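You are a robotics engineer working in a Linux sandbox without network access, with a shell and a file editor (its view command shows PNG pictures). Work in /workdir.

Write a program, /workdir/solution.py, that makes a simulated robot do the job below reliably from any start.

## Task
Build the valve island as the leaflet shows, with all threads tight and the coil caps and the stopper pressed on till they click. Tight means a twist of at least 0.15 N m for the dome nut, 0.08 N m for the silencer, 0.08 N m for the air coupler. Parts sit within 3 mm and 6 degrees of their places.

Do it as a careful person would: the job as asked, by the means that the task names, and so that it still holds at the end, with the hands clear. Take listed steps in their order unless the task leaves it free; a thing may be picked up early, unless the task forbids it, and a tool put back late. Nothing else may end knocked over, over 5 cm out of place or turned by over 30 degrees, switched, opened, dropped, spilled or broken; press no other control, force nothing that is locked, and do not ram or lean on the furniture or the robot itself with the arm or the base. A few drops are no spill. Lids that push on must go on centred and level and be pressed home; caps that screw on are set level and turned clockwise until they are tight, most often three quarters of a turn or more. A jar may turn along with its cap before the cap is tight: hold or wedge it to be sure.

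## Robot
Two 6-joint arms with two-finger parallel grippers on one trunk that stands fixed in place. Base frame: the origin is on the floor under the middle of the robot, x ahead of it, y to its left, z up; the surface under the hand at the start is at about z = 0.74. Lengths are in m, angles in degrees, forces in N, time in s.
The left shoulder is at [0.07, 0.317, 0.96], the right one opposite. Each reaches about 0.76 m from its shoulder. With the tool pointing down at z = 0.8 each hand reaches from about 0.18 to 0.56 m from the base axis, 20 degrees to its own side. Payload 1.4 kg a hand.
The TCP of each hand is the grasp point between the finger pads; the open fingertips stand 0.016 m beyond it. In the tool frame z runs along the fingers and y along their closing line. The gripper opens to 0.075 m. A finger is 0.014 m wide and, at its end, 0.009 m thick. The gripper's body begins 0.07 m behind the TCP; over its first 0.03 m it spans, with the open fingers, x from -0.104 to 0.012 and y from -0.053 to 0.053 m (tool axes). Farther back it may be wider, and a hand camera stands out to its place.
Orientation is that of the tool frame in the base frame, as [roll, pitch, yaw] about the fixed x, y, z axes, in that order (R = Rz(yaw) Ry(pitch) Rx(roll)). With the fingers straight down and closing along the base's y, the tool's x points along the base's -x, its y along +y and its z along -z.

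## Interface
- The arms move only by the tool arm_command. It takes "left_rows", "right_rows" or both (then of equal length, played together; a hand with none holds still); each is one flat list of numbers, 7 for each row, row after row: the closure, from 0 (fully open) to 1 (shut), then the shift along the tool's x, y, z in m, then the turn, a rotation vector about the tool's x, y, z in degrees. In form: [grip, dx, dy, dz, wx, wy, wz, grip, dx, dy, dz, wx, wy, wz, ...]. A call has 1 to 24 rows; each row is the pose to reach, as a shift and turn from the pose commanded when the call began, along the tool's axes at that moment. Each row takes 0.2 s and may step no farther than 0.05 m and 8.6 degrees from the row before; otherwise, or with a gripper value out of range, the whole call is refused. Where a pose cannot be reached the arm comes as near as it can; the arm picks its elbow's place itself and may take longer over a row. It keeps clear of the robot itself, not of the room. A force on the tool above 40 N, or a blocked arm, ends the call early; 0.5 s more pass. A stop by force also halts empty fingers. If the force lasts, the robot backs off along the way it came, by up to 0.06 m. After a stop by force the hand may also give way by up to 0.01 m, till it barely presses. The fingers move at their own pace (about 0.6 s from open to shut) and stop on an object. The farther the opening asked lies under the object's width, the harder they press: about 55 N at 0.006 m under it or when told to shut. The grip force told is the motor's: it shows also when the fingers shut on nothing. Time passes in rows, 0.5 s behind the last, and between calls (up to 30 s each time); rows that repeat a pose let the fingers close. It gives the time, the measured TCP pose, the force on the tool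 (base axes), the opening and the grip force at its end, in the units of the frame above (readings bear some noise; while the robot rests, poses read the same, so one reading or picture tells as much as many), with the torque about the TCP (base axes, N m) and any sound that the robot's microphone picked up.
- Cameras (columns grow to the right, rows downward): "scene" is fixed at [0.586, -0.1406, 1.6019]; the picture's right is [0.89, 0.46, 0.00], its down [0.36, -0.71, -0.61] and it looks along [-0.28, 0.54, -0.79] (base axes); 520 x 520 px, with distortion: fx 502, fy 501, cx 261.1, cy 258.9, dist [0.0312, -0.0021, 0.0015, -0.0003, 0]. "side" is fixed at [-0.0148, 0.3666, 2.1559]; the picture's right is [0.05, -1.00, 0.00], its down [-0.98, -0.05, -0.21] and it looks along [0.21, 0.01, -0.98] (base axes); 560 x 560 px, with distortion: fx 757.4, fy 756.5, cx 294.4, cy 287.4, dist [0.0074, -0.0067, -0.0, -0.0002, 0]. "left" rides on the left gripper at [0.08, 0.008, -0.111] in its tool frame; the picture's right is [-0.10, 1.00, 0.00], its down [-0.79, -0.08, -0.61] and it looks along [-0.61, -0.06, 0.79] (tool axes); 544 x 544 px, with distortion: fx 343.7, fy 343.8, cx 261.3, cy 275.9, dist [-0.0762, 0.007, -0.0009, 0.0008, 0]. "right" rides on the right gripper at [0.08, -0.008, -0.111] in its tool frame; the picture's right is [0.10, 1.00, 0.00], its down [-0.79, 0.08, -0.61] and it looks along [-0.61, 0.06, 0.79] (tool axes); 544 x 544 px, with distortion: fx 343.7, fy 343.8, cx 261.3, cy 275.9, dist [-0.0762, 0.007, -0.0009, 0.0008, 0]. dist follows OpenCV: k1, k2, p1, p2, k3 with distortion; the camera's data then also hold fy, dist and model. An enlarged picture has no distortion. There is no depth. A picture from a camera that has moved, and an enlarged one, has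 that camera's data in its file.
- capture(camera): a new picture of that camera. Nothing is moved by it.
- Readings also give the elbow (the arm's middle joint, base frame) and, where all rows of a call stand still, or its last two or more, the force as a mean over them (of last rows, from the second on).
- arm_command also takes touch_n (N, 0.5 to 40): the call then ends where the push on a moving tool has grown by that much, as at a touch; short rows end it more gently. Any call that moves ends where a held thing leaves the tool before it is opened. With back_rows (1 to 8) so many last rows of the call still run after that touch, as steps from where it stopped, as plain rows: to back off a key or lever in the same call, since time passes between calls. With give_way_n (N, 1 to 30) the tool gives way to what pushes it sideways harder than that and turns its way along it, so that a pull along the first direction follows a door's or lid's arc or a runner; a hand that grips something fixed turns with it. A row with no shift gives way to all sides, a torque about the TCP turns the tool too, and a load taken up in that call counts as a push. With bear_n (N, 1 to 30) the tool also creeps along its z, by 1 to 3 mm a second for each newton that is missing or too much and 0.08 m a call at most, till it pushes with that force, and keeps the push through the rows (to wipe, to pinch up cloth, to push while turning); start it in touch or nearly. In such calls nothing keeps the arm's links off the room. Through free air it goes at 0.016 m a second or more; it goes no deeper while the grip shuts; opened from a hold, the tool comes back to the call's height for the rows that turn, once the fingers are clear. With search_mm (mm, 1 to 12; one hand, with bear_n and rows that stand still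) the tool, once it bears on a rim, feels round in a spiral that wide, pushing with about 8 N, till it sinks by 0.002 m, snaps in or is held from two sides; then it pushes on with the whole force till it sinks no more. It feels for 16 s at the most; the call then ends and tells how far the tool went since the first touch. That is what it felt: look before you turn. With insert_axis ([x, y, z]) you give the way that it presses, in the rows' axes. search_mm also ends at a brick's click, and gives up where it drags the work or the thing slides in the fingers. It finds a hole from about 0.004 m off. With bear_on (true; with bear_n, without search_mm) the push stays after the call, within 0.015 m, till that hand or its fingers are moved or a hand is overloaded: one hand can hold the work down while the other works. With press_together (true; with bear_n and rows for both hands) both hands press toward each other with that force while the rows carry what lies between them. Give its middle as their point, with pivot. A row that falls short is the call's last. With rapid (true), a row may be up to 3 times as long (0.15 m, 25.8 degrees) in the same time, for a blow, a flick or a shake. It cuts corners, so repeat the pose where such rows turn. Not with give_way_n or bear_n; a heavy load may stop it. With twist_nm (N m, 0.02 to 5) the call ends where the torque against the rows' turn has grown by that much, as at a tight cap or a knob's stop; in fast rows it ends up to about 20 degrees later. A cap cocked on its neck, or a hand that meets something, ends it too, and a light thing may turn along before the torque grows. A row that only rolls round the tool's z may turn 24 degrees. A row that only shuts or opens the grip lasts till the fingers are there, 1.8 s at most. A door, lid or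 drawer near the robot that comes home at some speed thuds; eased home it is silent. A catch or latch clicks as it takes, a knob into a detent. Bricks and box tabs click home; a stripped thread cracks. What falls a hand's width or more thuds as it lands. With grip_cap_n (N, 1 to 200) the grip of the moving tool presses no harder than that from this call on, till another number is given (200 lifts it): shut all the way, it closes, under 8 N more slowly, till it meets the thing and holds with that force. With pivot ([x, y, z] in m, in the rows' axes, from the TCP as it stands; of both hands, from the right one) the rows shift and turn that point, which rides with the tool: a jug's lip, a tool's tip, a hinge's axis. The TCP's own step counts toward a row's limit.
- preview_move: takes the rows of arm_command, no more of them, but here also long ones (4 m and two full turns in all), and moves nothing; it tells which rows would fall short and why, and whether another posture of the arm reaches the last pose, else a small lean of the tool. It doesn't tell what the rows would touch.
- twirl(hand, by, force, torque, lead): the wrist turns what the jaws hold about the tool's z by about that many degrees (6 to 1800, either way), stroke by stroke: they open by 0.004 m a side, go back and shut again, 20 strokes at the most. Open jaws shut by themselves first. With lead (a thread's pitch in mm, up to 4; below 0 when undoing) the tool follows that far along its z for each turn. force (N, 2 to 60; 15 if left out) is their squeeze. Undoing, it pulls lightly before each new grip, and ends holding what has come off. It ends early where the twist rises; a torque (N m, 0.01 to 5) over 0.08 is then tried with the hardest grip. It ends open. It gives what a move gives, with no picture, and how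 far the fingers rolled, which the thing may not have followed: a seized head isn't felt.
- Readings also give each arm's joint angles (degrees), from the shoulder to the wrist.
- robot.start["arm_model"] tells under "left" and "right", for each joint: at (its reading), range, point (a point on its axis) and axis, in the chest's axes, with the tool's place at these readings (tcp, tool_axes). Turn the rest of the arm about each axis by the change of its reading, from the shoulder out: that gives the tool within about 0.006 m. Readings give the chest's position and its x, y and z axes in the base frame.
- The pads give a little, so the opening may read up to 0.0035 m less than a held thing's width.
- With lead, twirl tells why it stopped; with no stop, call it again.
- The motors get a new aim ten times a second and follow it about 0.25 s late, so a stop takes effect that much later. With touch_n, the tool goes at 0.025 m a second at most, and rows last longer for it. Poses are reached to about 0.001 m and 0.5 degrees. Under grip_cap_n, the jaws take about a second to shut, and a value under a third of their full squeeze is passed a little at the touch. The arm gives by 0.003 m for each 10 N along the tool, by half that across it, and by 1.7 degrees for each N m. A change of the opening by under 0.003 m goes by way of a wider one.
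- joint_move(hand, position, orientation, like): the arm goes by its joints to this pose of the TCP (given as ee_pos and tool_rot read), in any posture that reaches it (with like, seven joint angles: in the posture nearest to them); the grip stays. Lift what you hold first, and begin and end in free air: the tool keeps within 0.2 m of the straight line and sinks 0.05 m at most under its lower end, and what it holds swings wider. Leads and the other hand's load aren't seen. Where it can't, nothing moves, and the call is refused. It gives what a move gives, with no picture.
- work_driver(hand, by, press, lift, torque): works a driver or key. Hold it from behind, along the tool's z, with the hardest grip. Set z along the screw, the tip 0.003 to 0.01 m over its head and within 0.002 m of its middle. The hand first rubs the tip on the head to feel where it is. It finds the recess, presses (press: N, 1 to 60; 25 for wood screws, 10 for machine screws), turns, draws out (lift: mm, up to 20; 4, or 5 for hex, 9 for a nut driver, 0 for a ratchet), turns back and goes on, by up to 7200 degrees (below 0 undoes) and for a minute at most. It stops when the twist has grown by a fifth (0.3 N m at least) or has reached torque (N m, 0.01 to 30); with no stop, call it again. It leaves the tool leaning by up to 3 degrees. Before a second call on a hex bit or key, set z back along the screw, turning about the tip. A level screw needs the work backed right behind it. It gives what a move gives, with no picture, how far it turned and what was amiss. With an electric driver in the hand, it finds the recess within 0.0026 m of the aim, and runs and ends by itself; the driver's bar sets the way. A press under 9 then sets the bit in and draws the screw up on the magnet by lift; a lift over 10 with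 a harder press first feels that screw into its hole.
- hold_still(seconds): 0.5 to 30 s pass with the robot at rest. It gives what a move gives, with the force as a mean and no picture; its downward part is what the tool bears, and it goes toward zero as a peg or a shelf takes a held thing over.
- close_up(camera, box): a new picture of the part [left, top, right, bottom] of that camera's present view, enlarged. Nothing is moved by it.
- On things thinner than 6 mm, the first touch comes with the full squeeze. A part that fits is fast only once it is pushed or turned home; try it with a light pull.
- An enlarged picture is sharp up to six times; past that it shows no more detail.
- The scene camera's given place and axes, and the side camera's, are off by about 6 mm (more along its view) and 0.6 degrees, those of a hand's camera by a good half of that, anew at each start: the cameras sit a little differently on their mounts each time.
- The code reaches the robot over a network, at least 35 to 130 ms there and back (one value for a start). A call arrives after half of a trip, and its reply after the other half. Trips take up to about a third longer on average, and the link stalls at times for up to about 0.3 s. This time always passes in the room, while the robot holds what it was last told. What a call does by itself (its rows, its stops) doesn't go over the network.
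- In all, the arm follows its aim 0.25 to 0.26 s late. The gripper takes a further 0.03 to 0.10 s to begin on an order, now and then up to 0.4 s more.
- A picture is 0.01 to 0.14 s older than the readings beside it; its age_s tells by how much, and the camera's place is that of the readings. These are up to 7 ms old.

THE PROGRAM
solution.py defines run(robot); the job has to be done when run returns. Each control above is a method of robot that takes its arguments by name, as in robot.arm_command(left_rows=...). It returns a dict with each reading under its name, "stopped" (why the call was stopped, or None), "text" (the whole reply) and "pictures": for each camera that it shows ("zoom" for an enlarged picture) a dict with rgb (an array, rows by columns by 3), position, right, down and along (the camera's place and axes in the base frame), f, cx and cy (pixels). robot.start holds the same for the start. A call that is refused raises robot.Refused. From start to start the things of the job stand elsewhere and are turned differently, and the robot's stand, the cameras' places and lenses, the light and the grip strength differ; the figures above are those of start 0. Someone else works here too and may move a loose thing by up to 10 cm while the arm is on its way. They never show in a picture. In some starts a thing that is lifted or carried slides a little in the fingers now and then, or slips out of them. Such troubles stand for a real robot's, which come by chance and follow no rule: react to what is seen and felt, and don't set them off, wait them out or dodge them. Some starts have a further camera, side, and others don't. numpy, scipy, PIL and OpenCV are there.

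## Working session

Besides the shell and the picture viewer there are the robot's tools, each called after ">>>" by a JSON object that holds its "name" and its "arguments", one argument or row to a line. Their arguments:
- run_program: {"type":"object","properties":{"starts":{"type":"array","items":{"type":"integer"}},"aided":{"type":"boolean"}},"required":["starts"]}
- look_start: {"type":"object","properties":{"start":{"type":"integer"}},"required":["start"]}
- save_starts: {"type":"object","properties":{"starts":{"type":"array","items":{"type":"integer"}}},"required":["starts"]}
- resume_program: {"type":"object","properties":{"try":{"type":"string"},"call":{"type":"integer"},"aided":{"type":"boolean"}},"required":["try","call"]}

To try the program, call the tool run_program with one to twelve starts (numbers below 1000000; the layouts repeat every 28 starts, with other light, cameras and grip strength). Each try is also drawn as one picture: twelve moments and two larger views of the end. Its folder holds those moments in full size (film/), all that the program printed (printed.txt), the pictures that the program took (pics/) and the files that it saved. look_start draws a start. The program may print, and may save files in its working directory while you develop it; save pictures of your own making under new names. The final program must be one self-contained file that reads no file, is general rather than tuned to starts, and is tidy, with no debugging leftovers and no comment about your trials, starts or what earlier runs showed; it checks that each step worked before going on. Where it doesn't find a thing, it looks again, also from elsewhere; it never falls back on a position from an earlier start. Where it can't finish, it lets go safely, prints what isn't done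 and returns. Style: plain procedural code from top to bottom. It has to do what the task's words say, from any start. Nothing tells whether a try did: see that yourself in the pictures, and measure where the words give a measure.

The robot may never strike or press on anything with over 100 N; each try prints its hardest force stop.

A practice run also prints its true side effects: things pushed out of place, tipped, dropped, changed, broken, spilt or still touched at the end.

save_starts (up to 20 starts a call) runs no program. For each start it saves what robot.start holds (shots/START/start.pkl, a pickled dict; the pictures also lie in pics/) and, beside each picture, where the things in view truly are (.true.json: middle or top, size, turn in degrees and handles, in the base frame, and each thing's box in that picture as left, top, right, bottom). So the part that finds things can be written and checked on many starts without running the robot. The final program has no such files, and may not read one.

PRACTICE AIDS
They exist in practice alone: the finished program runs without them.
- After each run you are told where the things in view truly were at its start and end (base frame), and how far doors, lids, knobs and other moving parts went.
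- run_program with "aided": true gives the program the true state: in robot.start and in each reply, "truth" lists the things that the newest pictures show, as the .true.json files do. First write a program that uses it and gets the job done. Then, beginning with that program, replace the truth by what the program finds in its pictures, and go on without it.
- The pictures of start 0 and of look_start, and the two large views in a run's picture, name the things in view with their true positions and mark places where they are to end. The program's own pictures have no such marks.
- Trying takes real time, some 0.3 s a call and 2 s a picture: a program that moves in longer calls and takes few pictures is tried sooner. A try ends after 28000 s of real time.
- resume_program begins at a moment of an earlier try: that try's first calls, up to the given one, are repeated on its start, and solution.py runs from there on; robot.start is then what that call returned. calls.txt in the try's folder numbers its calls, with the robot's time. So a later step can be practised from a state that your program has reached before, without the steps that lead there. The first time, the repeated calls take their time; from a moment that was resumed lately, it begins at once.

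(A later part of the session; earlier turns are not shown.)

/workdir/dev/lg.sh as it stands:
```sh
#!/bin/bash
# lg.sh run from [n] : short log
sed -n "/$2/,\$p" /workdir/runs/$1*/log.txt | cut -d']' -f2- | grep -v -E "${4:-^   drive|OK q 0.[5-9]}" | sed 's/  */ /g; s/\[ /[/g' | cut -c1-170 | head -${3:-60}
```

```bash
cd /workdir; dev/lg.sh 015 'CHECKPOINT 0' 90 | sed 's/ M \[.*//'
```

```text
 CHECKPOINT 0 32
 plan gasket left cost 4.1 site [0. 0. 1.5] tilt 0 
 off [1.47 -0.09 38.43] [-0.51 2.22 -0.28] F [0.1 -1.1 0.9]
 off [1.42 -3.81 20.65] [-0.73 1.01 -0.01] F [0.6 -0.6 0.6]
 off [-1.15 0.33 4.52] [0.52 0.08 0.02] F [0.9 -0.3 1.3]
 off [-0.12 -0.56 5.74] [0.43 -0.16 -0.11] F [0.9 -0.3 1.3]
 off [-0.5 -0.27 -0.28] [0.29 -0.1 0.07] F [-1.3 -0.6 4.3]
 after off [-0.46 -0.28 -0.23] [0.32 -0.01 0.09] F [0.1 -0.4 -0.9]
 CHECKPOINT d0 52
 plan gasket left cost 5.2 site [0. 0. 1.5] tilt 12 
 off [0.7 -1.58 37.51] [-0.26 2.32 0. ] F [0.5 0.1 1. ]
 off [-2.21 0.73 26.31] [0.17 1.04 0.08] F [-0.5 0.2 0.9]
 off [-0.05 4.05 10.68] [0.34 0.29 -0.2 ] F [0.3 -0.6 4.4]
 off [-0.34 3.05 11.9 ] [0.42 0.21 -0.25] F [0.3 -0.6 4.4]
 off [-1.08 0.59 40.43] [-0.17 2.22 0.14] F [-0.7 0.2 2. ]
 off [0.13 -1.33 22.45] [-0.07 0.98 0.21] F [0. -0.7 0.6]
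 off [0. 0.6 5.48] [0.32 0.18 -0.01] F [0. -0.5 0.6]
 off [0.03 -0.19 5.94] [0.23 0.13 -0.07] F [0. -0.5 0.6]
 off [0.06 -0.29 -0.39] [-0.18 -0.22 -0.02] F [0.6 0. 3.7]
 after off [0.02 -0.29 -0.42] [-0.09 -0.2 -0.12] F [0.7 -0.4 -0.9]
 CHECKPOINT d1 78
 plan gasket left cost 5.3 site [0. 0. 1.5] tilt 0 
 off [-3.63 0.4 36.93] [0.03 2.92 0.2 ] F [-1. 0.1 0. ]
 off [-1.91 0.05 26.58] [0.37 0.98 0.28] F [0.5 -0.5 0.7]
 off [-1.73 3.24 11. ] [0.34 0.16 -0.16] F [1.1 -1.1 5.9]
 off [-2.12 1.66 12.21] [0.05 0.03 -0.18] F [1.1 -1.1 5.9]
 off [-2.8 -0.93 37.57] [0.43 2.41 0.19] F [-0.3 -1.3 0.1]
 off [-0.63 -1.55 22.58] [0.01 0.92 0.14] F [-0.4 -0.7 0.6]
 off [0.85 0.55 5.11] [0.03 0.17 -0.23] F [-0.6 -0.4 1. ]
 off [0.19 -0.48 5.74] [-0.03 0.16 -0.17] F [-0.6 -0.4 1. ]
 off [0.21 -0.66 2.53] [-0.02 0.17 -0.1 ] F [-0.7 1.3 6.8]
 after off [0.22 -0.6 2.42] [-0.03 0.14 -0.11] F [-0.3 1.1 -0.9]
 CHECKPOINT d2 104
 plan valve left cost 2.1 site [0. 3. 21.] tilt 0 
 off [-3.46 -3.84 28.88] [0.11 2.14 0.1 ] F [0. -0.6 -0.5]
 off [-1.25 -2.88 19.08] [-0.48 1.2 -0.03] F [-2.1 -1. -0.3]
 off [0.03 1.1 3.2 ] [-0.05 -0.09 -0.16] F [0.2 -0.8 -0.4]
 off [-0.37 0.12 4.45] [-0.05 -0. -0.06] F [0.2 -0.8 -0.4]
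 off [-0.38 0.12 -0.09] [-0.18 -0.19 -0.21] F [-0.7 -0.7 3.3]
 after off [-0.39 0.17 -0.16] [-0.15 -0.11 -0.2 ] F [0. -1. -1.6]
 CHECKPOINT d3 125
 plan valve left cost 6.4 site [0. 3. 21.] tilt 44 relay
 plan valve left cost 0.7 site [0. 3. 21.] tilt 12 
 off [-2.78 -0.45 34.55] [-0.21 2.19 0.55] F [-0.5 -0.4 0.5]
 off [-1.49 0. 19.43] [0. 0.69 0.18] F [0.5 -0.4 0.2]
 off [0.84 0.24 3.66] [0.22 0.04 -0.09] F [0.9 0.4 -0.1]
 off [0.17 0.17 4.43] [0.3 0. -0.08] F [0.9 0.4 -0.1]
 off [-0.31 -0.86 0.65] [0.49 0.09 -0.01] F [-0.3 1.1 3. ]
 after off [-0.27 -0.68 0.48] [0.5 0.09 -0.03] F [-0.8 0.6 -1.5]
 CHECKPOINT d4 157
 plan valve left cost 9.2 site [0. 37. 40.] tilt 35 relay
 plan valve left cost 1.6 site [0. 3. 21.] tilt 0 
 off [-3.53 -1.04 32.79] [0.21 2.74 0.08] F [-0.2 0.4 0.9]
 off [-0.62 0.51 20.78] [0.02 1.17 0.06] F [-0.5 -0.9 0.1]
 off [-0.28 -0.1 5.36] [0.18 -0.47 0.24] F [-0.9 -0.3 -0.1]
 off [-0.88 -0.62 6.93] [0.18 -0.43 0.26] F [-0.9 -0.3 -0.1]
 off [-3.32 1.12 35.81] [0.46 2.46 -0.03] F [-0.4 -0.8 0.5]
 off [-1.27 -1.25 20.47] [0.12 1.04 0.08] F [-1.3 0.1 -0.1]
 off [-0.19 1.85 4.28] [0.42 -0.04 0.08] F [-0.6 -0.2 -0.8]
 off [-0.81 -0.55 5.74] [0.22 0.01 0.2 ] F [-0.6 -0.2 -0.8]
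 off [-0.24 -0.22 0.05] [0.11 -0.09 0.1 ] F [-0.5 -0.3 3.5]
 after off [-0.24 -0.25 0.14] [0.13 -0.06 0.06] F [0.3 1.1 -1.2]
 CHECKPOINT d5 196
 plan bar left cost 9.2 site [-50. 0. 4.] tilt 0 relay
 plan bar left cost 2.6 site [0. 0. 4.] tilt 0 
 measure 120 manifold OK q 0.47 sup 98 strain 0.1 moved [0.22 -0.13 0.15] [-0.01 -0.04 -0.04]
 off [-1.2 -3.38 36.36] [-1.29 2.59 -0.08] F [-1.1 -0.6 -1. ]
 off [-0.13 0.8 29.27] [-0.13 1.24 0.36] F [0.3 -0.1 -0.1]
 off [-0.52 -0.1 8.96] [0.08 0.14 -0.01] F [-0.1 -0.1 -1.6]
 off [-0.63 -0.76 10.34] [0.1 0.24 0.04] F [-0.1 -0.1 -1.6]
 off [-1.01 -0.8 -1.6 ] [-0.06 0.09 -0.06] F [1.3 0.4 4.3]
 after off [-1.03 -0.8 -1.51] [-0.04 0.03 -0.05] F [0.8 -0.6 -1. ]
 CHECKPOINT d6 228
 end
```

```bash
cd /workdir; ls; ls src dev; wc -l src/*.py dev/*.py; cat solution.py; cat dev/build.py dev/rig.py dev/exp6.py
```

```text
dev
pics
runs
shots
solution.py
src
start0
dev:
__pycache__
base0.py
build.py
cal1.py
cal16.pkl
cal2.py
cal3.py
cal4.py
col0.pkl
col1.pkl
colour0.py
data.py
det.py
dims.py
dims2.py
ed.py
eng0.py
exp1.py
exp2.py
exp3.py
exp4.py
exp5.py
exp6.py
exp7.py
gmm.py
kin0.py
lg.sh
plan1.py
prog.py
rig.py
sh.py
sheet.py
t.py
train.py
truecam.py
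util.py

src:
a_geometry.py
b_shapes.py
c_colours.py
d_vision.py
e_calibration.py
f_motion.py
g_finding.py
h_looking.py
i_routes.py
j_grasps.py
k_handling.py
l_job.py
   167 src/a_geometry.py
   147 src/b_shapes.py
    42 src/c_colours.py
   350 src/d_vision.py
   151 src/e_calibration.py
   141 src/f_motion.py
   266 src/g_finding.py
   168 src/h_looking.py
   199 src/i_routes.py
   194 src/j_grasps.py
   153 src/k_handling.py
    18 src/l_job.py
    66 dev/base0.py
     4 dev/build.py
    36 dev/cal1.py
    46 dev/cal2.py
    23 dev/cal3.py
    15 dev/cal4.py
    44 dev/colour0.py
    10 dev/data.py
    20 dev/det.py
    55 dev/dims.py
    40 dev/dims2.py
    20 dev/ed.py
   123 dev/eng0.py
    23 dev/exp1.py
    47 dev/exp2.py
    28 dev/exp3.py
    21 dev/exp4.py
    11 dev/exp5.py
    33 dev/exp6.py
    15 dev/exp7.py
    19 dev/gmm.py
    11 dev/kin0.py
    28 dev/plan1.py
  1953 dev/prog.py
    75 dev/rig.py
     6 dev/sh.py
    16 dev/sheet.py
   108 dev/t.py
    58 dev/train.py
    24 dev/truecam.py
    53 dev/util.py
  5027 total
import sys;sys.path.insert(0,'/workdir/dev')
from exp6 import run
import glob
def source(): return ''.join(open(f).read() for f in sorted(glob.glob('/workdir/src/*.py')))
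def build(path='/workdir/dev/prog.py'): open(path,'w').write(source())
if __name__=='__main__': build()
# development wrapper: logs calls, keeps pictures with their cameras, saves checkpoints
import os;os.environ['OMP_NUM_THREADS']=os.environ['OPENBLAS_NUM_THREADS']='1'
import sys,time,pickle,json,traceback,copy
sys.path.insert(0,'/workdir/dev')
import numpy as np,cv2,types
cv2.setNumThreads(1)
import build
prog=types.ModuleType('prog');sys.modules['prog']=prog;SRC=build.source();open('prog_used.py','w').write(SRC);exec(compile(SRC,os.path.abspath('prog_used.py'),'exec'),prog.__dict__)
from prog import *
np.set_printoptions(precision=2,suppress=True,linewidth=200)
LOG=open('log.txt','w');T0=time.time()
G=types.SimpleNamespace(calls=0,clock=0,truth=None,n=0,last=None)
def log(*a):
    print('[%d %.0f/%.0f/%.0f]'%(G.calls,G.clock,time.time()-T0,time.process_time()),*a,file=LOG);LOG.flush()
class Proxy:
    def __init__(s,r):s.r=r;s.start=r.start;s.Refused=r.Refused;G.truth=r.start.get('truth');s.f=open('texts.txt','w')
    def __getattr__(s,n):
        f=getattr(s.r,n)
        def call(**k):
            try:r=f(**k)
            finally:G.calls+=1
            G.clock=r.get('clock',G.clock);G.truth=r.get('truth') or G.truth;G.last=r
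            print(G.calls,n,{a:(len(b)//7 if 'rows' in a and isinstance(b,list) else b) for a,b in k.items()},'\n',r['text'] if n not in('capture','close_up') else '',file=s.f);s.f.flush()
            if r.get('stopped'):log('  STOP',n,r['stopped'])
            return r
        return call
def keep(name,obj):pickle.dump(obj,open(name+'.pkl','wb'))
def snap(cell):
    c=copy.copy(cell);c.robot=None;return c
def pack(v):
    u=copy.copy(v);u.rgb=cv2.imencode('.jpg',v.rgb,[1,97,cv2.IMWRITE_JPEG_SAMPLING_FACTOR,cv2.IMWRITE_JPEG_SAMPLING_FACTOR_444])[1];u.hidden=cv2.imencode('.png',v.hidden)[1];return u
def light(cell):
    c=snap(cell);c.lenses={k:Record(**{**vars(l),'rgb':np.zeros((len(l.rgb),1,3),np.uint8),'hidden':np.zeros((len(l.rgb),1),np.uint8)}) for k,l in c.lenses.items()};return c
def hook(name):
    def deco(w):
        f=getattr(prog,name);g=lambda *a,**k:w(f,*a,**k);setattr(prog,name,g);globals()[name]=g;return g
    return deco
DRIVES=open('drives.pkl','wb');os.makedirs('m',exist_ok=True)
NAME={id(m):k for k,m in MODELS.items()}
@hook('fit_edges')
def _(f,*a,**k):
    G.fit=f(*a,**k);G.fit0=a[1];return G.fit
@hook('learn_fit')
def _(f,*a,**k):
    G.strain=f(*a,**k);return G.strain
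@hook('measure')
def _(f,cell,view,shape,place,*a,**k):
    G.n+=1;G.fit=None;G.strain=-1;name=NAME.get(id(shape),'fingers');before=inverse(camera_pose(cell,view.hand))@place(cell.x)
    keep('m/%03d'%G.n,dict(cell=light(cell),view=pack(view),name=name,others=a[0] if a else k.get('others',()),call=G.calls))
    r=f(cell,view,shape,place,*a,**k);after=inverse(camera_pose(cell,view.hand))@place(cell.x);d=unshift(inverse(before)@after)
    im=view.rgb[:,:,::-1].copy();im[view.hidden>0]=im[view.hidden>0]*.8+[40,0,0]
    if G.fit is not None:
        for p in project(view,apply(G.fit.pose,G.fit.edges.points)):cv2.circle(im,tuple(int(round(x*16)) for x in p),12,(0,0,255) if r is None else (255,0,255),-1,cv2.LINE_AA,4)
    cv2.imwrite('m/%03d_%s.jpg'%(G.n,name),im)
    log('  measure',G.n,name,'OK' if r else 'FAIL','q %.2f sup %d strain %.1f'%((G.fit.quality,G.fit.support,G.strain) if G.fit else (0,0,0)),'moved',d[:3]/MM,d[3:]/DEG)
    return r
@hook('drive')
def _(f,cell,hand,rows,*a,**k):
    arm=cell.arms[hand];b=dict(hand=hand,q0=arm.q,aim0=arm.aim,lag0=arm.lag.copy(),lean0=arm.lean,t0=cell.clock,rows=[(r.q,r.push) for r in rows],opt=k,load=len(arm.load))
    r=f(cell,hand,rows,*a,**k);pickle.dump(dict(b,q1=arm.q,aim1=arm.aim,lag1=arm.lag.copy(),t1=cell.clock,extra=cell.extra,F=arm.force),DRIVES);DRIVES.flush();e=(forward(hand,arm.q)-forward(hand,rows[-1].q))[:3,3]
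    log('  drive',hand,len(rows),k or '','err',e/MM,'dq',(arm.q-rows[-1].q)/DEG,'F',arm.force,'w %.1f'%(arm.width/MM),'z %.1f'%((tool_pose(cell,hand)[2,3]-TABLE)/MM),'T' if cell.extra>SETTLING_TIME else '');return r
def guarded(f):
    def run(robot):
        try:f(Proxy(robot))
        except Exception:log(traceback.format_exc());print(traceback.format_exc()[-600:])
        log('end')
    return run
def checkpoint(name,cell,**k):
    keep('ck_'+name,dict(cell=snap(cell),calls=G.calls,**k));log('CHECKPOINT',name,G.calls)
def restore(robot,path):
    d=pickle.load(open('/workdir/runs/'+path+'.pkl','rb'));d['cell'].robot=robot;d['cell'].clock=robot.start['clock']-time.process_time();G.calls=d['calls'];return Record(**d)
def brief(cell,plan):
    e=seat_error(cell,plan);arm=cell.arms[plan.hand]
    return 'off %s %s F %s M %s w %.1f'%(e[:3]/MM,e[3:]/DEG,arm.force,arm.moment,arm.width/MM)
def pl(p):return 'plan %s %s cost %.1f site %s tilt %.0f %s'%(p.thing.kind,p.hand,p.cost,p.grasp.site.point/MM,np.arccos(-p.grasp.taken[2,2])/DEG,'relay' if p.spot is not None else '') if p else 'no plan'
from rig import *
def look(cell,plan,whole=True):
    if whole:measure_manifold(cell,shoot(cell,plan.hand))
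    v,f=look_at_part(cell,plan.hand,plan.thing,0.012);measure_manifold(cell,v);log(brief(cell,plan))
def fetch(cell,seat):
    for k in range(3):
        plan=plan_move(cell,[t for t in cell.things if t.kind==seat.kind and t.seat is None],seat);log(pl(plan))
        if not take(cell,plan):raise Exception('take failed')
        if plan.spot is None:return plan
        set_down(cell,plan)
def enter(cell,plan,seat):
    hand=plan.hand
    for k in range(4):
        arrive(cell,hand,over_seat(cell,plan,seat.entry),25*MM,without=[plan.thing]);look(cell,plan,k==0)
        close_in(cell,hand,over_seat(cell,plan,seat.entry),10*MM);look(cell,plan,False)
        close_in(cell,hand,over_seat(cell,plan,seat.entry),-6*MM,False);log(brief(cell,plan));look(cell,plan,False)
        if seat_error(cell,plan)[2]<seat.entry-3*MM:return
    raise Exception('no entry')
def release(cell,plan):
    let_go(cell,plan.hand,plan.thing,plan.grasp.site.width)
    look_at_part(cell,plan.hand,plan.thing,0.01);log('after',brief(cell,plan));plan.thing.seat=plan.seat;refresh(cell)
def simple(cell,seat):
    plan=fetch(cell,seat);enter(cell,plan,seat);bear_down(cell,plan.hand,over_seat(cell,plan,0),3);look(cell,plan,False);release(cell,plan)
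def begin(robot):
    cell=new_cell(robot)
    v=get_bearings(cell);keep('scene',pack(v))
    cell.things+=discover(v,cell.things,cell.bench);log(len(cell.things))
    checkpoint('0',cell);return cell
@guarded
def run(robot):
    cell=begin(robot)
    for i,seat in enumerate(STEPS[0]+STEPS[1]+STEPS[2]):
        simple(cell,seat);checkpoint('d%d'%i,cell)
```

```bash
cd /workdir; cat src/a_geometry.py src/b_shapes.py src/f_motion.py
```

```text
"""Builds the valve island with two soft arms, guided by the cameras on the hands.

The program calibrates each arm against the manifold, finds the parts by matching
solid models to its pictures, plans grasps that suit both the pick and the fit,
and checks each part on the manifold before it goes on to the next.
"""
import itertools
import time
from types import SimpleNamespace as Record

import cv2
import numpy as np
from scipy.spatial.transform import Rotation

MM = 1e-3
DEG = np.pi / 180
TABLE = 0.74
UP = np.array([0.0, 0.0, 1.0])


# ---------------------------------------------------------------- poses

def turn(axis, angle):
    """Rotation about the x (0), y (1) or z (2) axis."""
    c, s = np.cos(angle), np.sin(angle)
    if axis == 0:
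        return np.array([[1, 0, 0], [0, c, -s], [0, s, c]])
    if axis == 1:
        return np.array([[c, 0, s], [0, 1, 0], [-s, 0, c]])
    return np.array([[c, -s, 0], [s, c, 0], [0, 0, 1]])


def pose(R=np.eye(3), p=(0, 0, 0)):
    T = np.eye(4)
    T[:3, :3] = R
    T[:3, 3] = p
    return T


def inverse(T):
    return pose(T[:3, :3].T, -T[:3, :3].T @ T[:3, 3])


def apply(T, points):
    return points @ T[:3, :3].T + T[:3, 3]


def shift(x):
    """The pose for a shift and a rotation vector."""
    return pose(cv2.Rodrigues(np.array(x[3:6], float))[0], x[:3])


def unshift(T):
    return np.concatenate([T[:3, 3], Rotation.from_matrix(T[:3, :3]).as_rotvec()])


def moved(T, step):
    return pose(T[:3, :3], T[:3, 3] + step)


def spun(T, angle, centre=None):
    """T turned about the vertical through centre."""
    centre = T[:3, 3] if centre is None else centre
    R = turn(2, angle)
    return pose(R @ T[:3, :3], centre + R @ (T[:3, 3] - centre))


def norm(v):
    return np.sqrt((np.asarray(v) ** 2).sum(-1))


def slope(function, x, columns=None):
    """Jacobian of a function by finite differences."""
    base = function(x)
    J = np.zeros((len(base), len(x)))
    for k in range(len(x)) if columns is None else columns:
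        step = x.copy()
        step[k] += 1e-5
        J[:, k] = (function(step) - base) / 1e-5
    return J


def spread_about(T, centre, doubt):
    """The covariance, in a pose's own frame, of shifts along the base axes and turns about them through centre."""
    own = inverse(T) @ pose(p=centre)
    A = slope(lambda x: unshift(own @ shift(x) @ inverse(own)), np.zeros(6)) * doubt
    return A @ A.T


# ---------------------------------------------------------------- the arms

SIDE = {"left": 1, "right": -1}
LOWEST = np.array([-125, -80, 21, -88, -88, -118]) * DEG
HIGHEST = np.array([125, 115, 170, 88, 88, 118]) * DEG
STIFFNESS = np.array([80.0, 80, 80, 10, 10, 10])
FINGERS_DOWN = np.diag([-1.0, 1, -1])
UPPER_ARM = 0.264
FOREARM = np.array([0.245, 0, 0.06])
WRIST = 0.0741
WRIST_TO_TCP = np.array([-0.044, 0, -0.1662])
FULL_OPENING = 0.075


def shoulder(hand):
    return np.array([0.06, 0.3 * SIDE[hand], 0.96])


def linkage(hand, q):
    """The TCP's pose, and each joint's axis and a point on it."""
    heading = turn(2, q[0])
    upper = heading @ turn(1, q[1])
    fore = upper @ turn(1, q[2] - np.pi / 2)
    pitch = fore @ turn(1, q[3] - np.pi / 2)
    roll = pitch @ turn(0, q[4]) @ turn(2, q[5])
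    p0 = shoulder(hand)
    p1 = p0 + heading[:, 0] * 0.02
    p2 = p1 + upper[:, 2] * UPPER_ARM
    p3 = p2 + fore @ FOREARM
    p4 = p3 - pitch[:, 2] * WRIST
    axes = np.array([UP, heading[:, 1], heading[:, 1], heading[:, 1], pitch[:, 0], roll[:, 2]])
    return pose(roll @ FINGERS_DOWN, p4 + roll @ WRIST_TO_TCP), axes, np.array([p0, p1, p2, p3, p4, p4])


def forward(hand, q):
    return linkage(hand, q)[0]


def jacobian(hand, q):
    T, axes, points = linkage(hand, q)
    return np.vstack([np.cross(axes, T[:3, 3] - points).T, axes.T])


def backward(hand, T):
    """Joint angles for one TCP pose or for many; the elbow is straight where it is out of reach."""
    R = T[..., :3, :3] @ FINGERS_DOWN
    wrist = T[..., :3, 3] - R @ WRIST_TO_TCP - shoulder(hand)
    heading = np.arctan2(wrist[..., 1], wrist[..., 0])
    c, s = np.cos(heading)[..., None], np.sin(heading)[..., None]
    ahead, across = c * R[..., 0, :] + s * R[..., 1, :], c * R[..., 1, :] - s * R[..., 0, :]
    pitch = np.arctan2(ahead[..., 2], R[..., 2, 2])
    out = np.hypot(wrist[..., 0], wrist[..., 1]) - 0.02 + WRIST * np.sin(pitch)
    up = wrist[..., 2] + WRIST * np.cos(pitch)
    fore = norm(FOREARM)
    bend = np.arccos(np.clip((out ** 2 + up ** 2 - UPPER_ARM ** 2 - fore ** 2) / (2 * UPPER_ARM * fore), -1, 1))
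    lift = np.arctan2(out, up) - np.arctan2(fore * np.sin(bend), UPPER_ARM + fore * np.cos(bend))
    elbow = bend + np.arctan2(FOREARM[2], FOREARM[0])
    return np.stack([heading, lift, elbow, pitch + np.pi - lift - elbow,
                     -np.arcsin(np.clip(across[..., 2], -1, 1)), np.arctan2(across[..., 0], across[..., 1])], -1)


def weight_torque(q):
    """Torque of the arm's own weight on each joint, for one posture or for many."""
    lift, fore, pitch = q[..., 1], q[..., 1] + q[..., 2] - np.pi / 2, q[..., 1] + q[..., 2] + q[..., 3] - np.pi
    wrist = 0.147 * np.cos(pitch) - np.sin(pitch) * (1.02 + 0.55 * np.cos(q[..., 4]))
    elbow = wrist + 20.6 * (FOREARM[0] * np.cos(fore) + FOREARM[2] * np.sin(fore))
    return np.stack([0 * lift, elbow + 8.16 * np.sin(lift), elbow, wrist,
                     -0.55 * np.sin(q[..., 4]) * np.cos(pitch), 0 * lift], -1)


def joints_read(reply, hand):
    q, side = np.array(reply[hand + "_joint angles"]) * DEG, SIDE[hand]
    return np.array([-side * q[0], q[1], q[3], q[4], side * (q[5] - np.pi / 2), side * q[6]])


def pointing(p, yaw, tilt=0.0):
    """Fingers down at p, the camera looking toward yaw; a positive tilt raises its gaze."""
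    return pose(turn(2, yaw) @ turn(1, -tilt) @ FINGERS_DOWN, p)


# ---------------------------------------------------------------- solid models (given in mm)

def circle(n, phase=0.0):
    angle = phase + np.arange(n) * 2 * np.pi / n
    return np.c_[np.cos(angle), np.sin(angle)]


def prism(lower, upper, z0, z1, stuff, holes=(), round_=None):
    """A convex solid between two outlines. A hole is (x, y, radius, height of its floor)."""
    a = np.c_[lower, np.full(len(lower), z0)] * MM
    b = np.c_[upper, np.full(len(upper), z1)] * MM
    sides = np.cross(np.roll(a, -1, 0) - a, b - a)
    sides /= norm(sides)[:, None]
    corners = np.vstack([a, b])
    middle = corners.mean(0)
    return Record(a=a, b=b, z0=z0 * MM, z1=z1 * MM, stuff=stuff, round=round_, corners=corners, middle=middle,
                  normals=np.vstack([UP, -UP, sides]), offsets=np.r_[z1 * MM, -z0 * MM, (sides * a).sum(1)],
                  holes=np.array(holes, float).reshape(-1, 4) * MM, radius=norm(corners - middle).max())


def rectangle(x0, x1, y0, y1):
    return np.array([[x0, y0], [x1, y0], [x1, y1], [x0, y1]], float)


def block(x0, x1, y0, y1, z0, z1, stuff, holes=()):
    return prism(rectangle(x0, x1, y0, y1), rectangle(x0, x1, y0, y1), z0, z1, stuff, holes)


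def cone(r0, r1, z0, z1, stuff, at=(0, 0), bore=None):
    rim = circle(20) * 1.006
    holes = [(*at, *bore)] if bore else ()
    return prism(at + rim * r0, at + rim * r1, z0, z1, stuff, holes, np.array([*at, r0, r1]) * MM)


def hexagon(across_flats, z0, z1, stuff):
    outline = circle(6) * across_flats / np.sqrt(3)
    return prism(outline, outline, z0, z1, stuff)


def model(solids, sign=(), symmetry=1, lying=()):
    """sign: the stuffs that betray the thing; lying: the own directions that may point up, besides z."""
    corners = np.vstack([s.corners for s in solids])
    middle = (corners.min(0) + corners.max(0)) / 2
    parting = np.zeros((len(solids), len(solids), 4))
    for (i, a), (j, b) in itertools.permutations(enumerate(solids), 2):
        normals, offsets = np.vstack([a.normals, -b.normals]), np.r_[a.offsets, -b.offsets]
        k = ((b.corners @ normals.T).min(0) - (a.corners @ normals.T).max(0)).argmax()
        parting[i, j] = *normals[k], offsets[k]
    rims = [(i, np.c_[(x, y) + r * circle(12), np.full(12, z)], z == s.z1)
            for i, s in enumerate(solids) for x, y, r, floor in s.holes
            for z in (s.z1, s.z0)[:1 + (floor <= s.z0)] if r > 0]
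    return Record(solids=solids, sign=sign, symmetry=symmetry, lying=np.array(lying, float).reshape(-1, 3),
                  corners=corners, middle=middle, radius=norm(corners - middle).max(), parting=parting, rims=rims,
                  points=np.vstack([corners] + [rim for _, rim, _ in rims]),
                  ends=np.cumsum([0] + [len(s.corners) for s in solids] + [12] * len(rims)))


PLATE = 24
STATIONS = (-46, 0, 46)
STUDS = ((-80, -12), (80, -12))
VENTS = ((118, -22), (118, 22))
AIR_IN = (-118, -22)
FITTING = (-118, 22)
ROUND = 0

MODELS = {
    "manifold": model(
        [block(-135, 135, -42, 42, 0, PLATE, "alu",
               [(x, y, 2.5, PLATE - 1) for x in STATIONS for y in (-20, -12, -4)]
               + [(x, y, 5, PLATE - 10) for x, y in (*VENTS, AIR_IN)]),
         block(-60, 60, 25, 41, PLATE, PLATE + 2, "alu")]
        + [cone(2.45, tip, low, high, "steel", (x, y)) for x in STATIONS for y in (-30, 6)
           for tip, low, high in ((2.45, PLATE, 34.7), (1.25, 34.7, 36))]
        + [cone(*sizes, "steel", at) for at in STUDS for sizes in ((6, 6, PLATE, 56), (2.9, 2.9, 56, 69.8), (2.9, 2, 69.8, 72.2))]
        + [cone(7.7, 7.7, PLATE, 35.5, "brass", FITTING), cone(7.8, 7.8, 35.5, 37.5, "blue", FITTING, (4.25, 36))],
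        sign=["blue"]),
    "gasket": model(
        [block(-12, 12, -24, 24, 0, 3, "green",
               [(0, y, 2.95, 0) for y in (-18, 18)] + [(0, y, 2.2, 0) for y in (-8, 0, 8)])],
        sign=["green"], symmetry=2),
    "valve": model(
        [block(-11, 11, -24, 24, 0, 30, "white"), block(-11, 11, 24, 50, 0, 11.8, "blue"),
         cone(4.4, 4.4, 11.8, 46.8, "brass", (0, 37)), cone(4.4, 3.4, 46.8, 48, "brass", (0, 37))],
        sign=["blue"], lying=[(1, 0, 0), (-1, 0, 0), (0, 1, 0)]),
    "bar": model(
        [block(-89, 89, -8, 8, 0, 8, "black", [(x, 0, 3.35, 0) for x in (-80, 80)])],
        sign=["black"], symmetry=2, lying=[(0, 1, 0)]),
    "nut": model(
        [cone(7, 7, 0, 1.1, "brass"), hexagon(10, 1.1, 9.3, "brass"),
         cone(4.7, 3.7, 9.3, 11.8, "brass"), cone(3.7, 1.5, 11.8, 13, "brass")],
        sign=["brass"], symmetry=6, lying=[(0, 1, 0.25)]),
    "coil": model(
        [block(-11, 11, -12, 12, 0, 26, "black", [(0, 0, 4.9, 0)]), block(-9.4, 9.4, 12, 24, 4.5, 22.3, "amber")],
        sign=["amber"], lying=[(1, 0, 0), (0, 1, 0)]),
    "cap": model(
        [cone(9, 9, 0, 12, "orange"), cone(9, 8, 12, 13, "orange")],
        sign=["orange"], symmetry=ROUND, lying=[(0, 1, 0)]),
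    "silencer": model(
        [cone(4.4, 4.4, 0, 6, "brass"), hexagon(17, 6, 15, "brass"),
         cone(8, 6.8, 15, 36, "copper"), cone(6.8, 5, 36, 38, "copper")],
        sign=["copper"], symmetry=6, lying=[(0, 1, 0.06)]),
    "coupler": model(
        [cone(4.5, 4.5, 0, 6, "brass"), hexagon(17, 6, 15, "brass"),
         cone(8.5, 8.5, 15, 17.6, "steel"), cone(10.9, 10.9, 17.6, 41.5, "steel", bore=(5, 30))],
        sign=["brass"], symmetry=6, lying=[(0, 1, 0)]),
    "stopper": model(
        [cone(3.9, 3.9, 0, 11, "red"), cone(7.5, 7.5, 11, 26, "red")],
        sign=["red"], symmetry=ROUND, lying=[(0, 1, 0), (0, 0, -1)]),
    "long rest": model(
        [block(-64, 64, -20, 20, 0, 6, "wood")] + [block(x, x + 8, -20, 20, 6, 14, "wood") for x in (-64, 56)],
        sign=["wood"], symmetry=2),
    "wide rest": model(
        [block(-60, 60, -25, 25, 0, 6, "wood")] + [block(x, x + 8, -25, 25, 6, 12, "wood") for x in (-60, -4, 52)],
        sign=["wood"], symmetry=2),
    "holder": model(
        [block(-96, 96, -20, 20, 0, 16, "slate", [(x, 0, 5, 5) for x in (-76.5, -25.5, 25.5, 76.5)])],
        sign=["slate"], symmetry=2),
    "driver": model(
        [cone(6.7, 6.7, 0, 26, "steel"), cone(3.8, 3.8, 26, 127, "steel"), cone(11.5, 12.5, 127, 149, "green"),
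         cone(12.5, 16.3, 149, 175, "rubber"), cone(16.3, 16.7, 175, 211, "rubber"), cone(16.7, 11.5, 211, 229, "green")],
        sign=["rubber"], symmetry=ROUND, lying=[(0, 1, -0.055)]),
    "leaflet": model(
        [prism(rectangle(-211, 211, 0, 220), rectangle(-211, 211, 150, 152), 0, 260, "white")],
        sign=["white"]),
}


def finger(side, width):
    """One finger in the tool frame, from its tip back to the carriage."""
    sections = [(15.3, -6, 5.6, 0, 1.9), (0, -14, 6.2, 0.5, 5.8), (-12, -27, 6.6, 1, 10),
                (-28, -47, 7.2, 1.6, 15.5), (-44, -95, 8, 2.2, 21), (-54, -95, 8.5, 2.6, 24), (-72, -95, 8.5, 2.6, 24)]
    outlines = [rectangle(x0, x1, *sorted(side * (width / 2 / MM + np.array([y0, y1]))))
                for _, x0, x1, y0, y1 in sections]
    return [prism(outlines[k + 1], outlines[k], sections[k + 1][0], sections[k][0], "black")
            for k in range(len(sections) - 1)]


def gripper(width):
    """The solids of the gripper that its own camera sees; the fingertips come first."""
    near, far = finger(1, width), finger(-1, width)
    carriage = block(-2, 9, -width / 2 / MM - 24, width / 2 / MM + 24, -76, -62, "black")
    return [near[0], far[0], *near[1:], *far[1:], carriage, block(-104, 12, -54, 54, -200, -72, "black")]


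PLATFORM_TILES = [model([block(x, x + 85, y, y + 87, 793, 869, "black")]) for x in (-85, 0, 85) for y in range(-435, 435, 87)]


# ---------------------------------------------------------------- moving the soft arms
#
# A joint rests off its command by a bias and by its friction. A second filter learns both for each arm,
# with the shifts that the controller adds to its aim, and each row is commanded that much beyond its goal.

LAG_USUAL = np.r_[np.zeros(15), np.array([0.33, 0.6, 0.45, 0.62, 0.62, 0.52]) * DEG, np.array([0.06, 0.05, 0.1]) * DEG]
LAG_DOUBT = np.r_[np.full(3, 5 * MM), np.full(3, 0.5 * DEG), np.array([0.1, 0.3, 0.3, 0.3, 0.3, 0.3, 0.06, 0.1, 0.5]) * DEG,
                  np.array([0.12, 0.35, 0.25, 0.2, 0.2, 0.2, 0.03, 0.04, 0.1]) * DEG]
AIM_LOST = np.diag(np.r_[np.full(3, 10 * MM), np.full(3, 1.5 * DEG)]) ** 2
PRESLIDING = 0.13 * DEG
WRIST_DELAY = np.array([0, 0, 0, 1, 1, 1]) * 0.4
SETTLING_TIME = 1.25
NO_PUSH = np.zeros(6)


def lag_terms(q, lean):
    """The lag of each joint behind its command is this matrix times the arm's lag parameters."""
    load = np.diag(weight_torque(q))[:, 1:4]
    return np.hstack([np.zeros((6, 6)), np.eye(6), load, -np.diag(lean), -abs(load) * np.reshape(lean, (6, 1))])


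def new_arm(hand, start):
    q = joints_read(start, hand)
    return Record(q=q, aim=forward(hand, q), lean=np.zeros(6), opening=FULL_OPENING, width=start[hand + "_gripper_width"],
                  lag=LAG_USUAL.copy(), lag_doubt=np.diag(LAG_DOUBT) ** 2, mount=camera_mount(hand),
                  force=np.zeros(3), moment=np.zeros(3), calibrated=False, load=np.zeros((0, 3)))


def learn_lag(arm, hand, run_in, free):
    """Compares where the joints came to rest with their command; run_in is each joint's last one-way stretch."""
    command = backward(hand, arm.aim)
    friction = -lag_terms(arm.q, np.ones(6))[:, 15:] @ arm.lag[15:]
    if free:
        A = lag_terms(arm.q, arm.lean)
        A[:, :6] = np.linalg.pinv(jacobian(hand, command), 0.01)
        gap = arm.q - command - A @ arm.lag
        noise = np.diag(0.13 * DEG + friction * np.exp(-run_in / (0.7 * DEG))) ** 2
        if gap @ np.linalg.solve(A @ arm.lag_doubt @ A.T + noise, gap) > 30:
            arm.lag_doubt[:3, :3] += AIM_LOST[:3, :3]
        gain = arm.lag_doubt @ A.T @ np.linalg.inv(A @ arm.lag_doubt @ A.T + noise)
        arm.lag = arm.lag + gain @ gap
        arm.lag_doubt = arm.lag_doubt - gain @ A @ arm.lag_doubt
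        arm.aim = pose(shift(arm.lag[:6])[:3, :3] @ arm.aim[:3, :3], arm.aim[:3, 3] + arm.lag[:3])
        arm.lag[:6] = 0
    bias = lag_terms(arm.q, np.zeros(6)) @ arm.lag
    felt = np.clip((backward(hand, arm.aim) + bias - arm.q) / np.maximum(friction, 0.1 * DEG), -1, 1)
    arm.lean = np.where(run_in > 1.5 * DEG, arm.lean, felt) if free else felt


def take_readings(cell, reply):
    cell.clock = reply["clock"] - time.process_time()
    for hand, arm in cell.arms.items():
        q = joints_read(reply, hand)
        age_calibration(cell, hand, norm(q - arm.q))
        arm.q, arm.width = q, reply[hand + "_gripper_width"]
        arm.force = np.array(reply.get(hand + "_mean force", reply[hand + "_ft_force"]))
        arm.moment = np.array(reply[hand + "_moment"])


def lose_aim(cell, hand):
    """After a stop, or a move that the robot made by itself, its aim is only known to be near the tool."""
    arm = cell.arms[hand]
    arm.aim, arm.lean = forward(hand, arm.q), np.zeros(6)
    arm.lag_doubt[:6, :6] += AIM_LOST


def row(q, opening=None, push=NO_PUSH):
    """One row of a move: joint readings to reach, the fingers' opening, and a force and torque to exert."""
    return Record(q=q, opening=opening, push=push)


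def drive(cell, hand, rows, free=True, **options):
    """Plays rows; free tells that they end touching nothing. Gives the replies' text and why it stopped."""
    arm = cell.arms[hand]
    q, lean, last, opening = arm.q, arm.lean, arm.aim, arm.opening
    steps, run_in, rate = [], np.zeros(6), np.zeros(6)
    reach = 3 if options.get("rapid") else 1
    for r in rows:
        step = r.q - q
        run_in = np.where(step * lean >= 0, run_in, 0) + abs(step)
        q, lean = r.q, np.clip(lean + step / PRESLIDING, -1, 1)
        command = q - lag_terms(q, lean) @ arm.lag + WRIST_DELAY * step * (r is not rows[-1])
        if r.push.any():
            command = command + jacobian(hand, q).T @ r.push / STIFFNESS
        goal = forward(hand, np.clip(command, LOWEST - [0, 0, 6 * DEG, 0, 0, 0], HIGHEST))
        opening = opening if r.opening is None else r.opening
        gap = unshift(inverse(last) @ goal)
        n = int(max(norm(gap[:3]) / 0.049, norm(gap[3:]) / (8.5 * DEG)) / reach) + 1
        steps += [(last @ shift(gap * (k + 1) / n), opening) for k in range(n)]
        last = goal
    travel, text = norm(q - arm.q), ""
    for first in range(0, len(steps), 24):
        numbers, back, began = [], inverse(arm.aim), cell.clock
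        for goal, opening in steps[first:first + 24]:
            x = unshift(back @ goal)
            numbers += [np.clip(1 - opening / FULL_OPENING, 0, 1), *x[:3], *(x[3:] / DEG)]
        reply = cell.robot.arm_command(**{hand + "_rows": [float(x) for x in numbers]}, **options)
        take_readings(cell, reply)
        carry = np.eye(len(arm.lag))
        carry[:3, 3:6] = np.cross((goal - arm.aim)[:3, 3], np.eye(3))
        arm.lag_doubt = carry @ arm.lag_doubt @ carry.T
        arm.aim, arm.opening = goal, opening
        text += reply["text"]
        if reply["stopped"]:
            lose_aim(cell, hand)
            return Record(text=text, stopped=reply["stopped"])
        cell.extra = cell.clock - began - 0.2 * len(numbers) / 7
        if cell.extra > SETTLING_TIME:
            arm.lag_doubt[:3, :3] += AIM_LOST[:3, :3]
    arm.lean = lean
    arm.lag_doubt += np.diag(np.r_[np.full(3, 0.2 * MM), np.zeros(3), np.full(6, 0.12 * DEG * np.sqrt(travel + 0.02)), np.zeros(12)]) ** 2
    learn_lag(arm, hand, run_in, free)
    return Record(text=text, stopped=None)


def straight(cell, hand, start, end, steps):
    """Joint readings along a straight line between two true tool poses; steps are fractions of the way."""
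    turning = unshift(inverse(start) @ end)[3:]
    poses = np.array([pose(start[:3, :3] @ shift([0, 0, 0, *turning * k])[:3, :3], start[:3, 3] + (end - start)[:3, 3] * k)
                      for k in [0.0, *steps]])
    lean = np.clip(np.diff(joints_for(cell, hand, poses), axis=0) / PRESLIDING, -1, 1)
    return list(joints_for(cell, hand, poses[1:], lean))


def paced(length, first, top, last):
    """Fractions of a way for rows whose steps grow from first up to top and shrink again to last."""
    marks, step = [0.0], first / 2
    while marks[-1] < length:
        step = min(2 * step, top, max(last, (length - marks[-1]) / 2.2))
        marks.append(marks[-1] + step)
    return np.array(marks[1:] or [1.0]) / (marks[-1] or 1.0)


def swing(hand, start, end):
    """Joint readings on the direct way between two postures, one for each row."""
    poses = [forward(hand, start + (end - start) * k / 6) for k in range(7)]
    gaps = np.array([unshift(inverse(a) @ b) for a, b in zip(poses, poses[1:])])
    n = int(6 * max(norm(gaps[:, :3]).max() / 0.045, norm(gaps[:, 3:]).max() / (7.8 * DEG))) + 1
    return [start + (end - start) * (k + 1) / n for k in range(n)]
```

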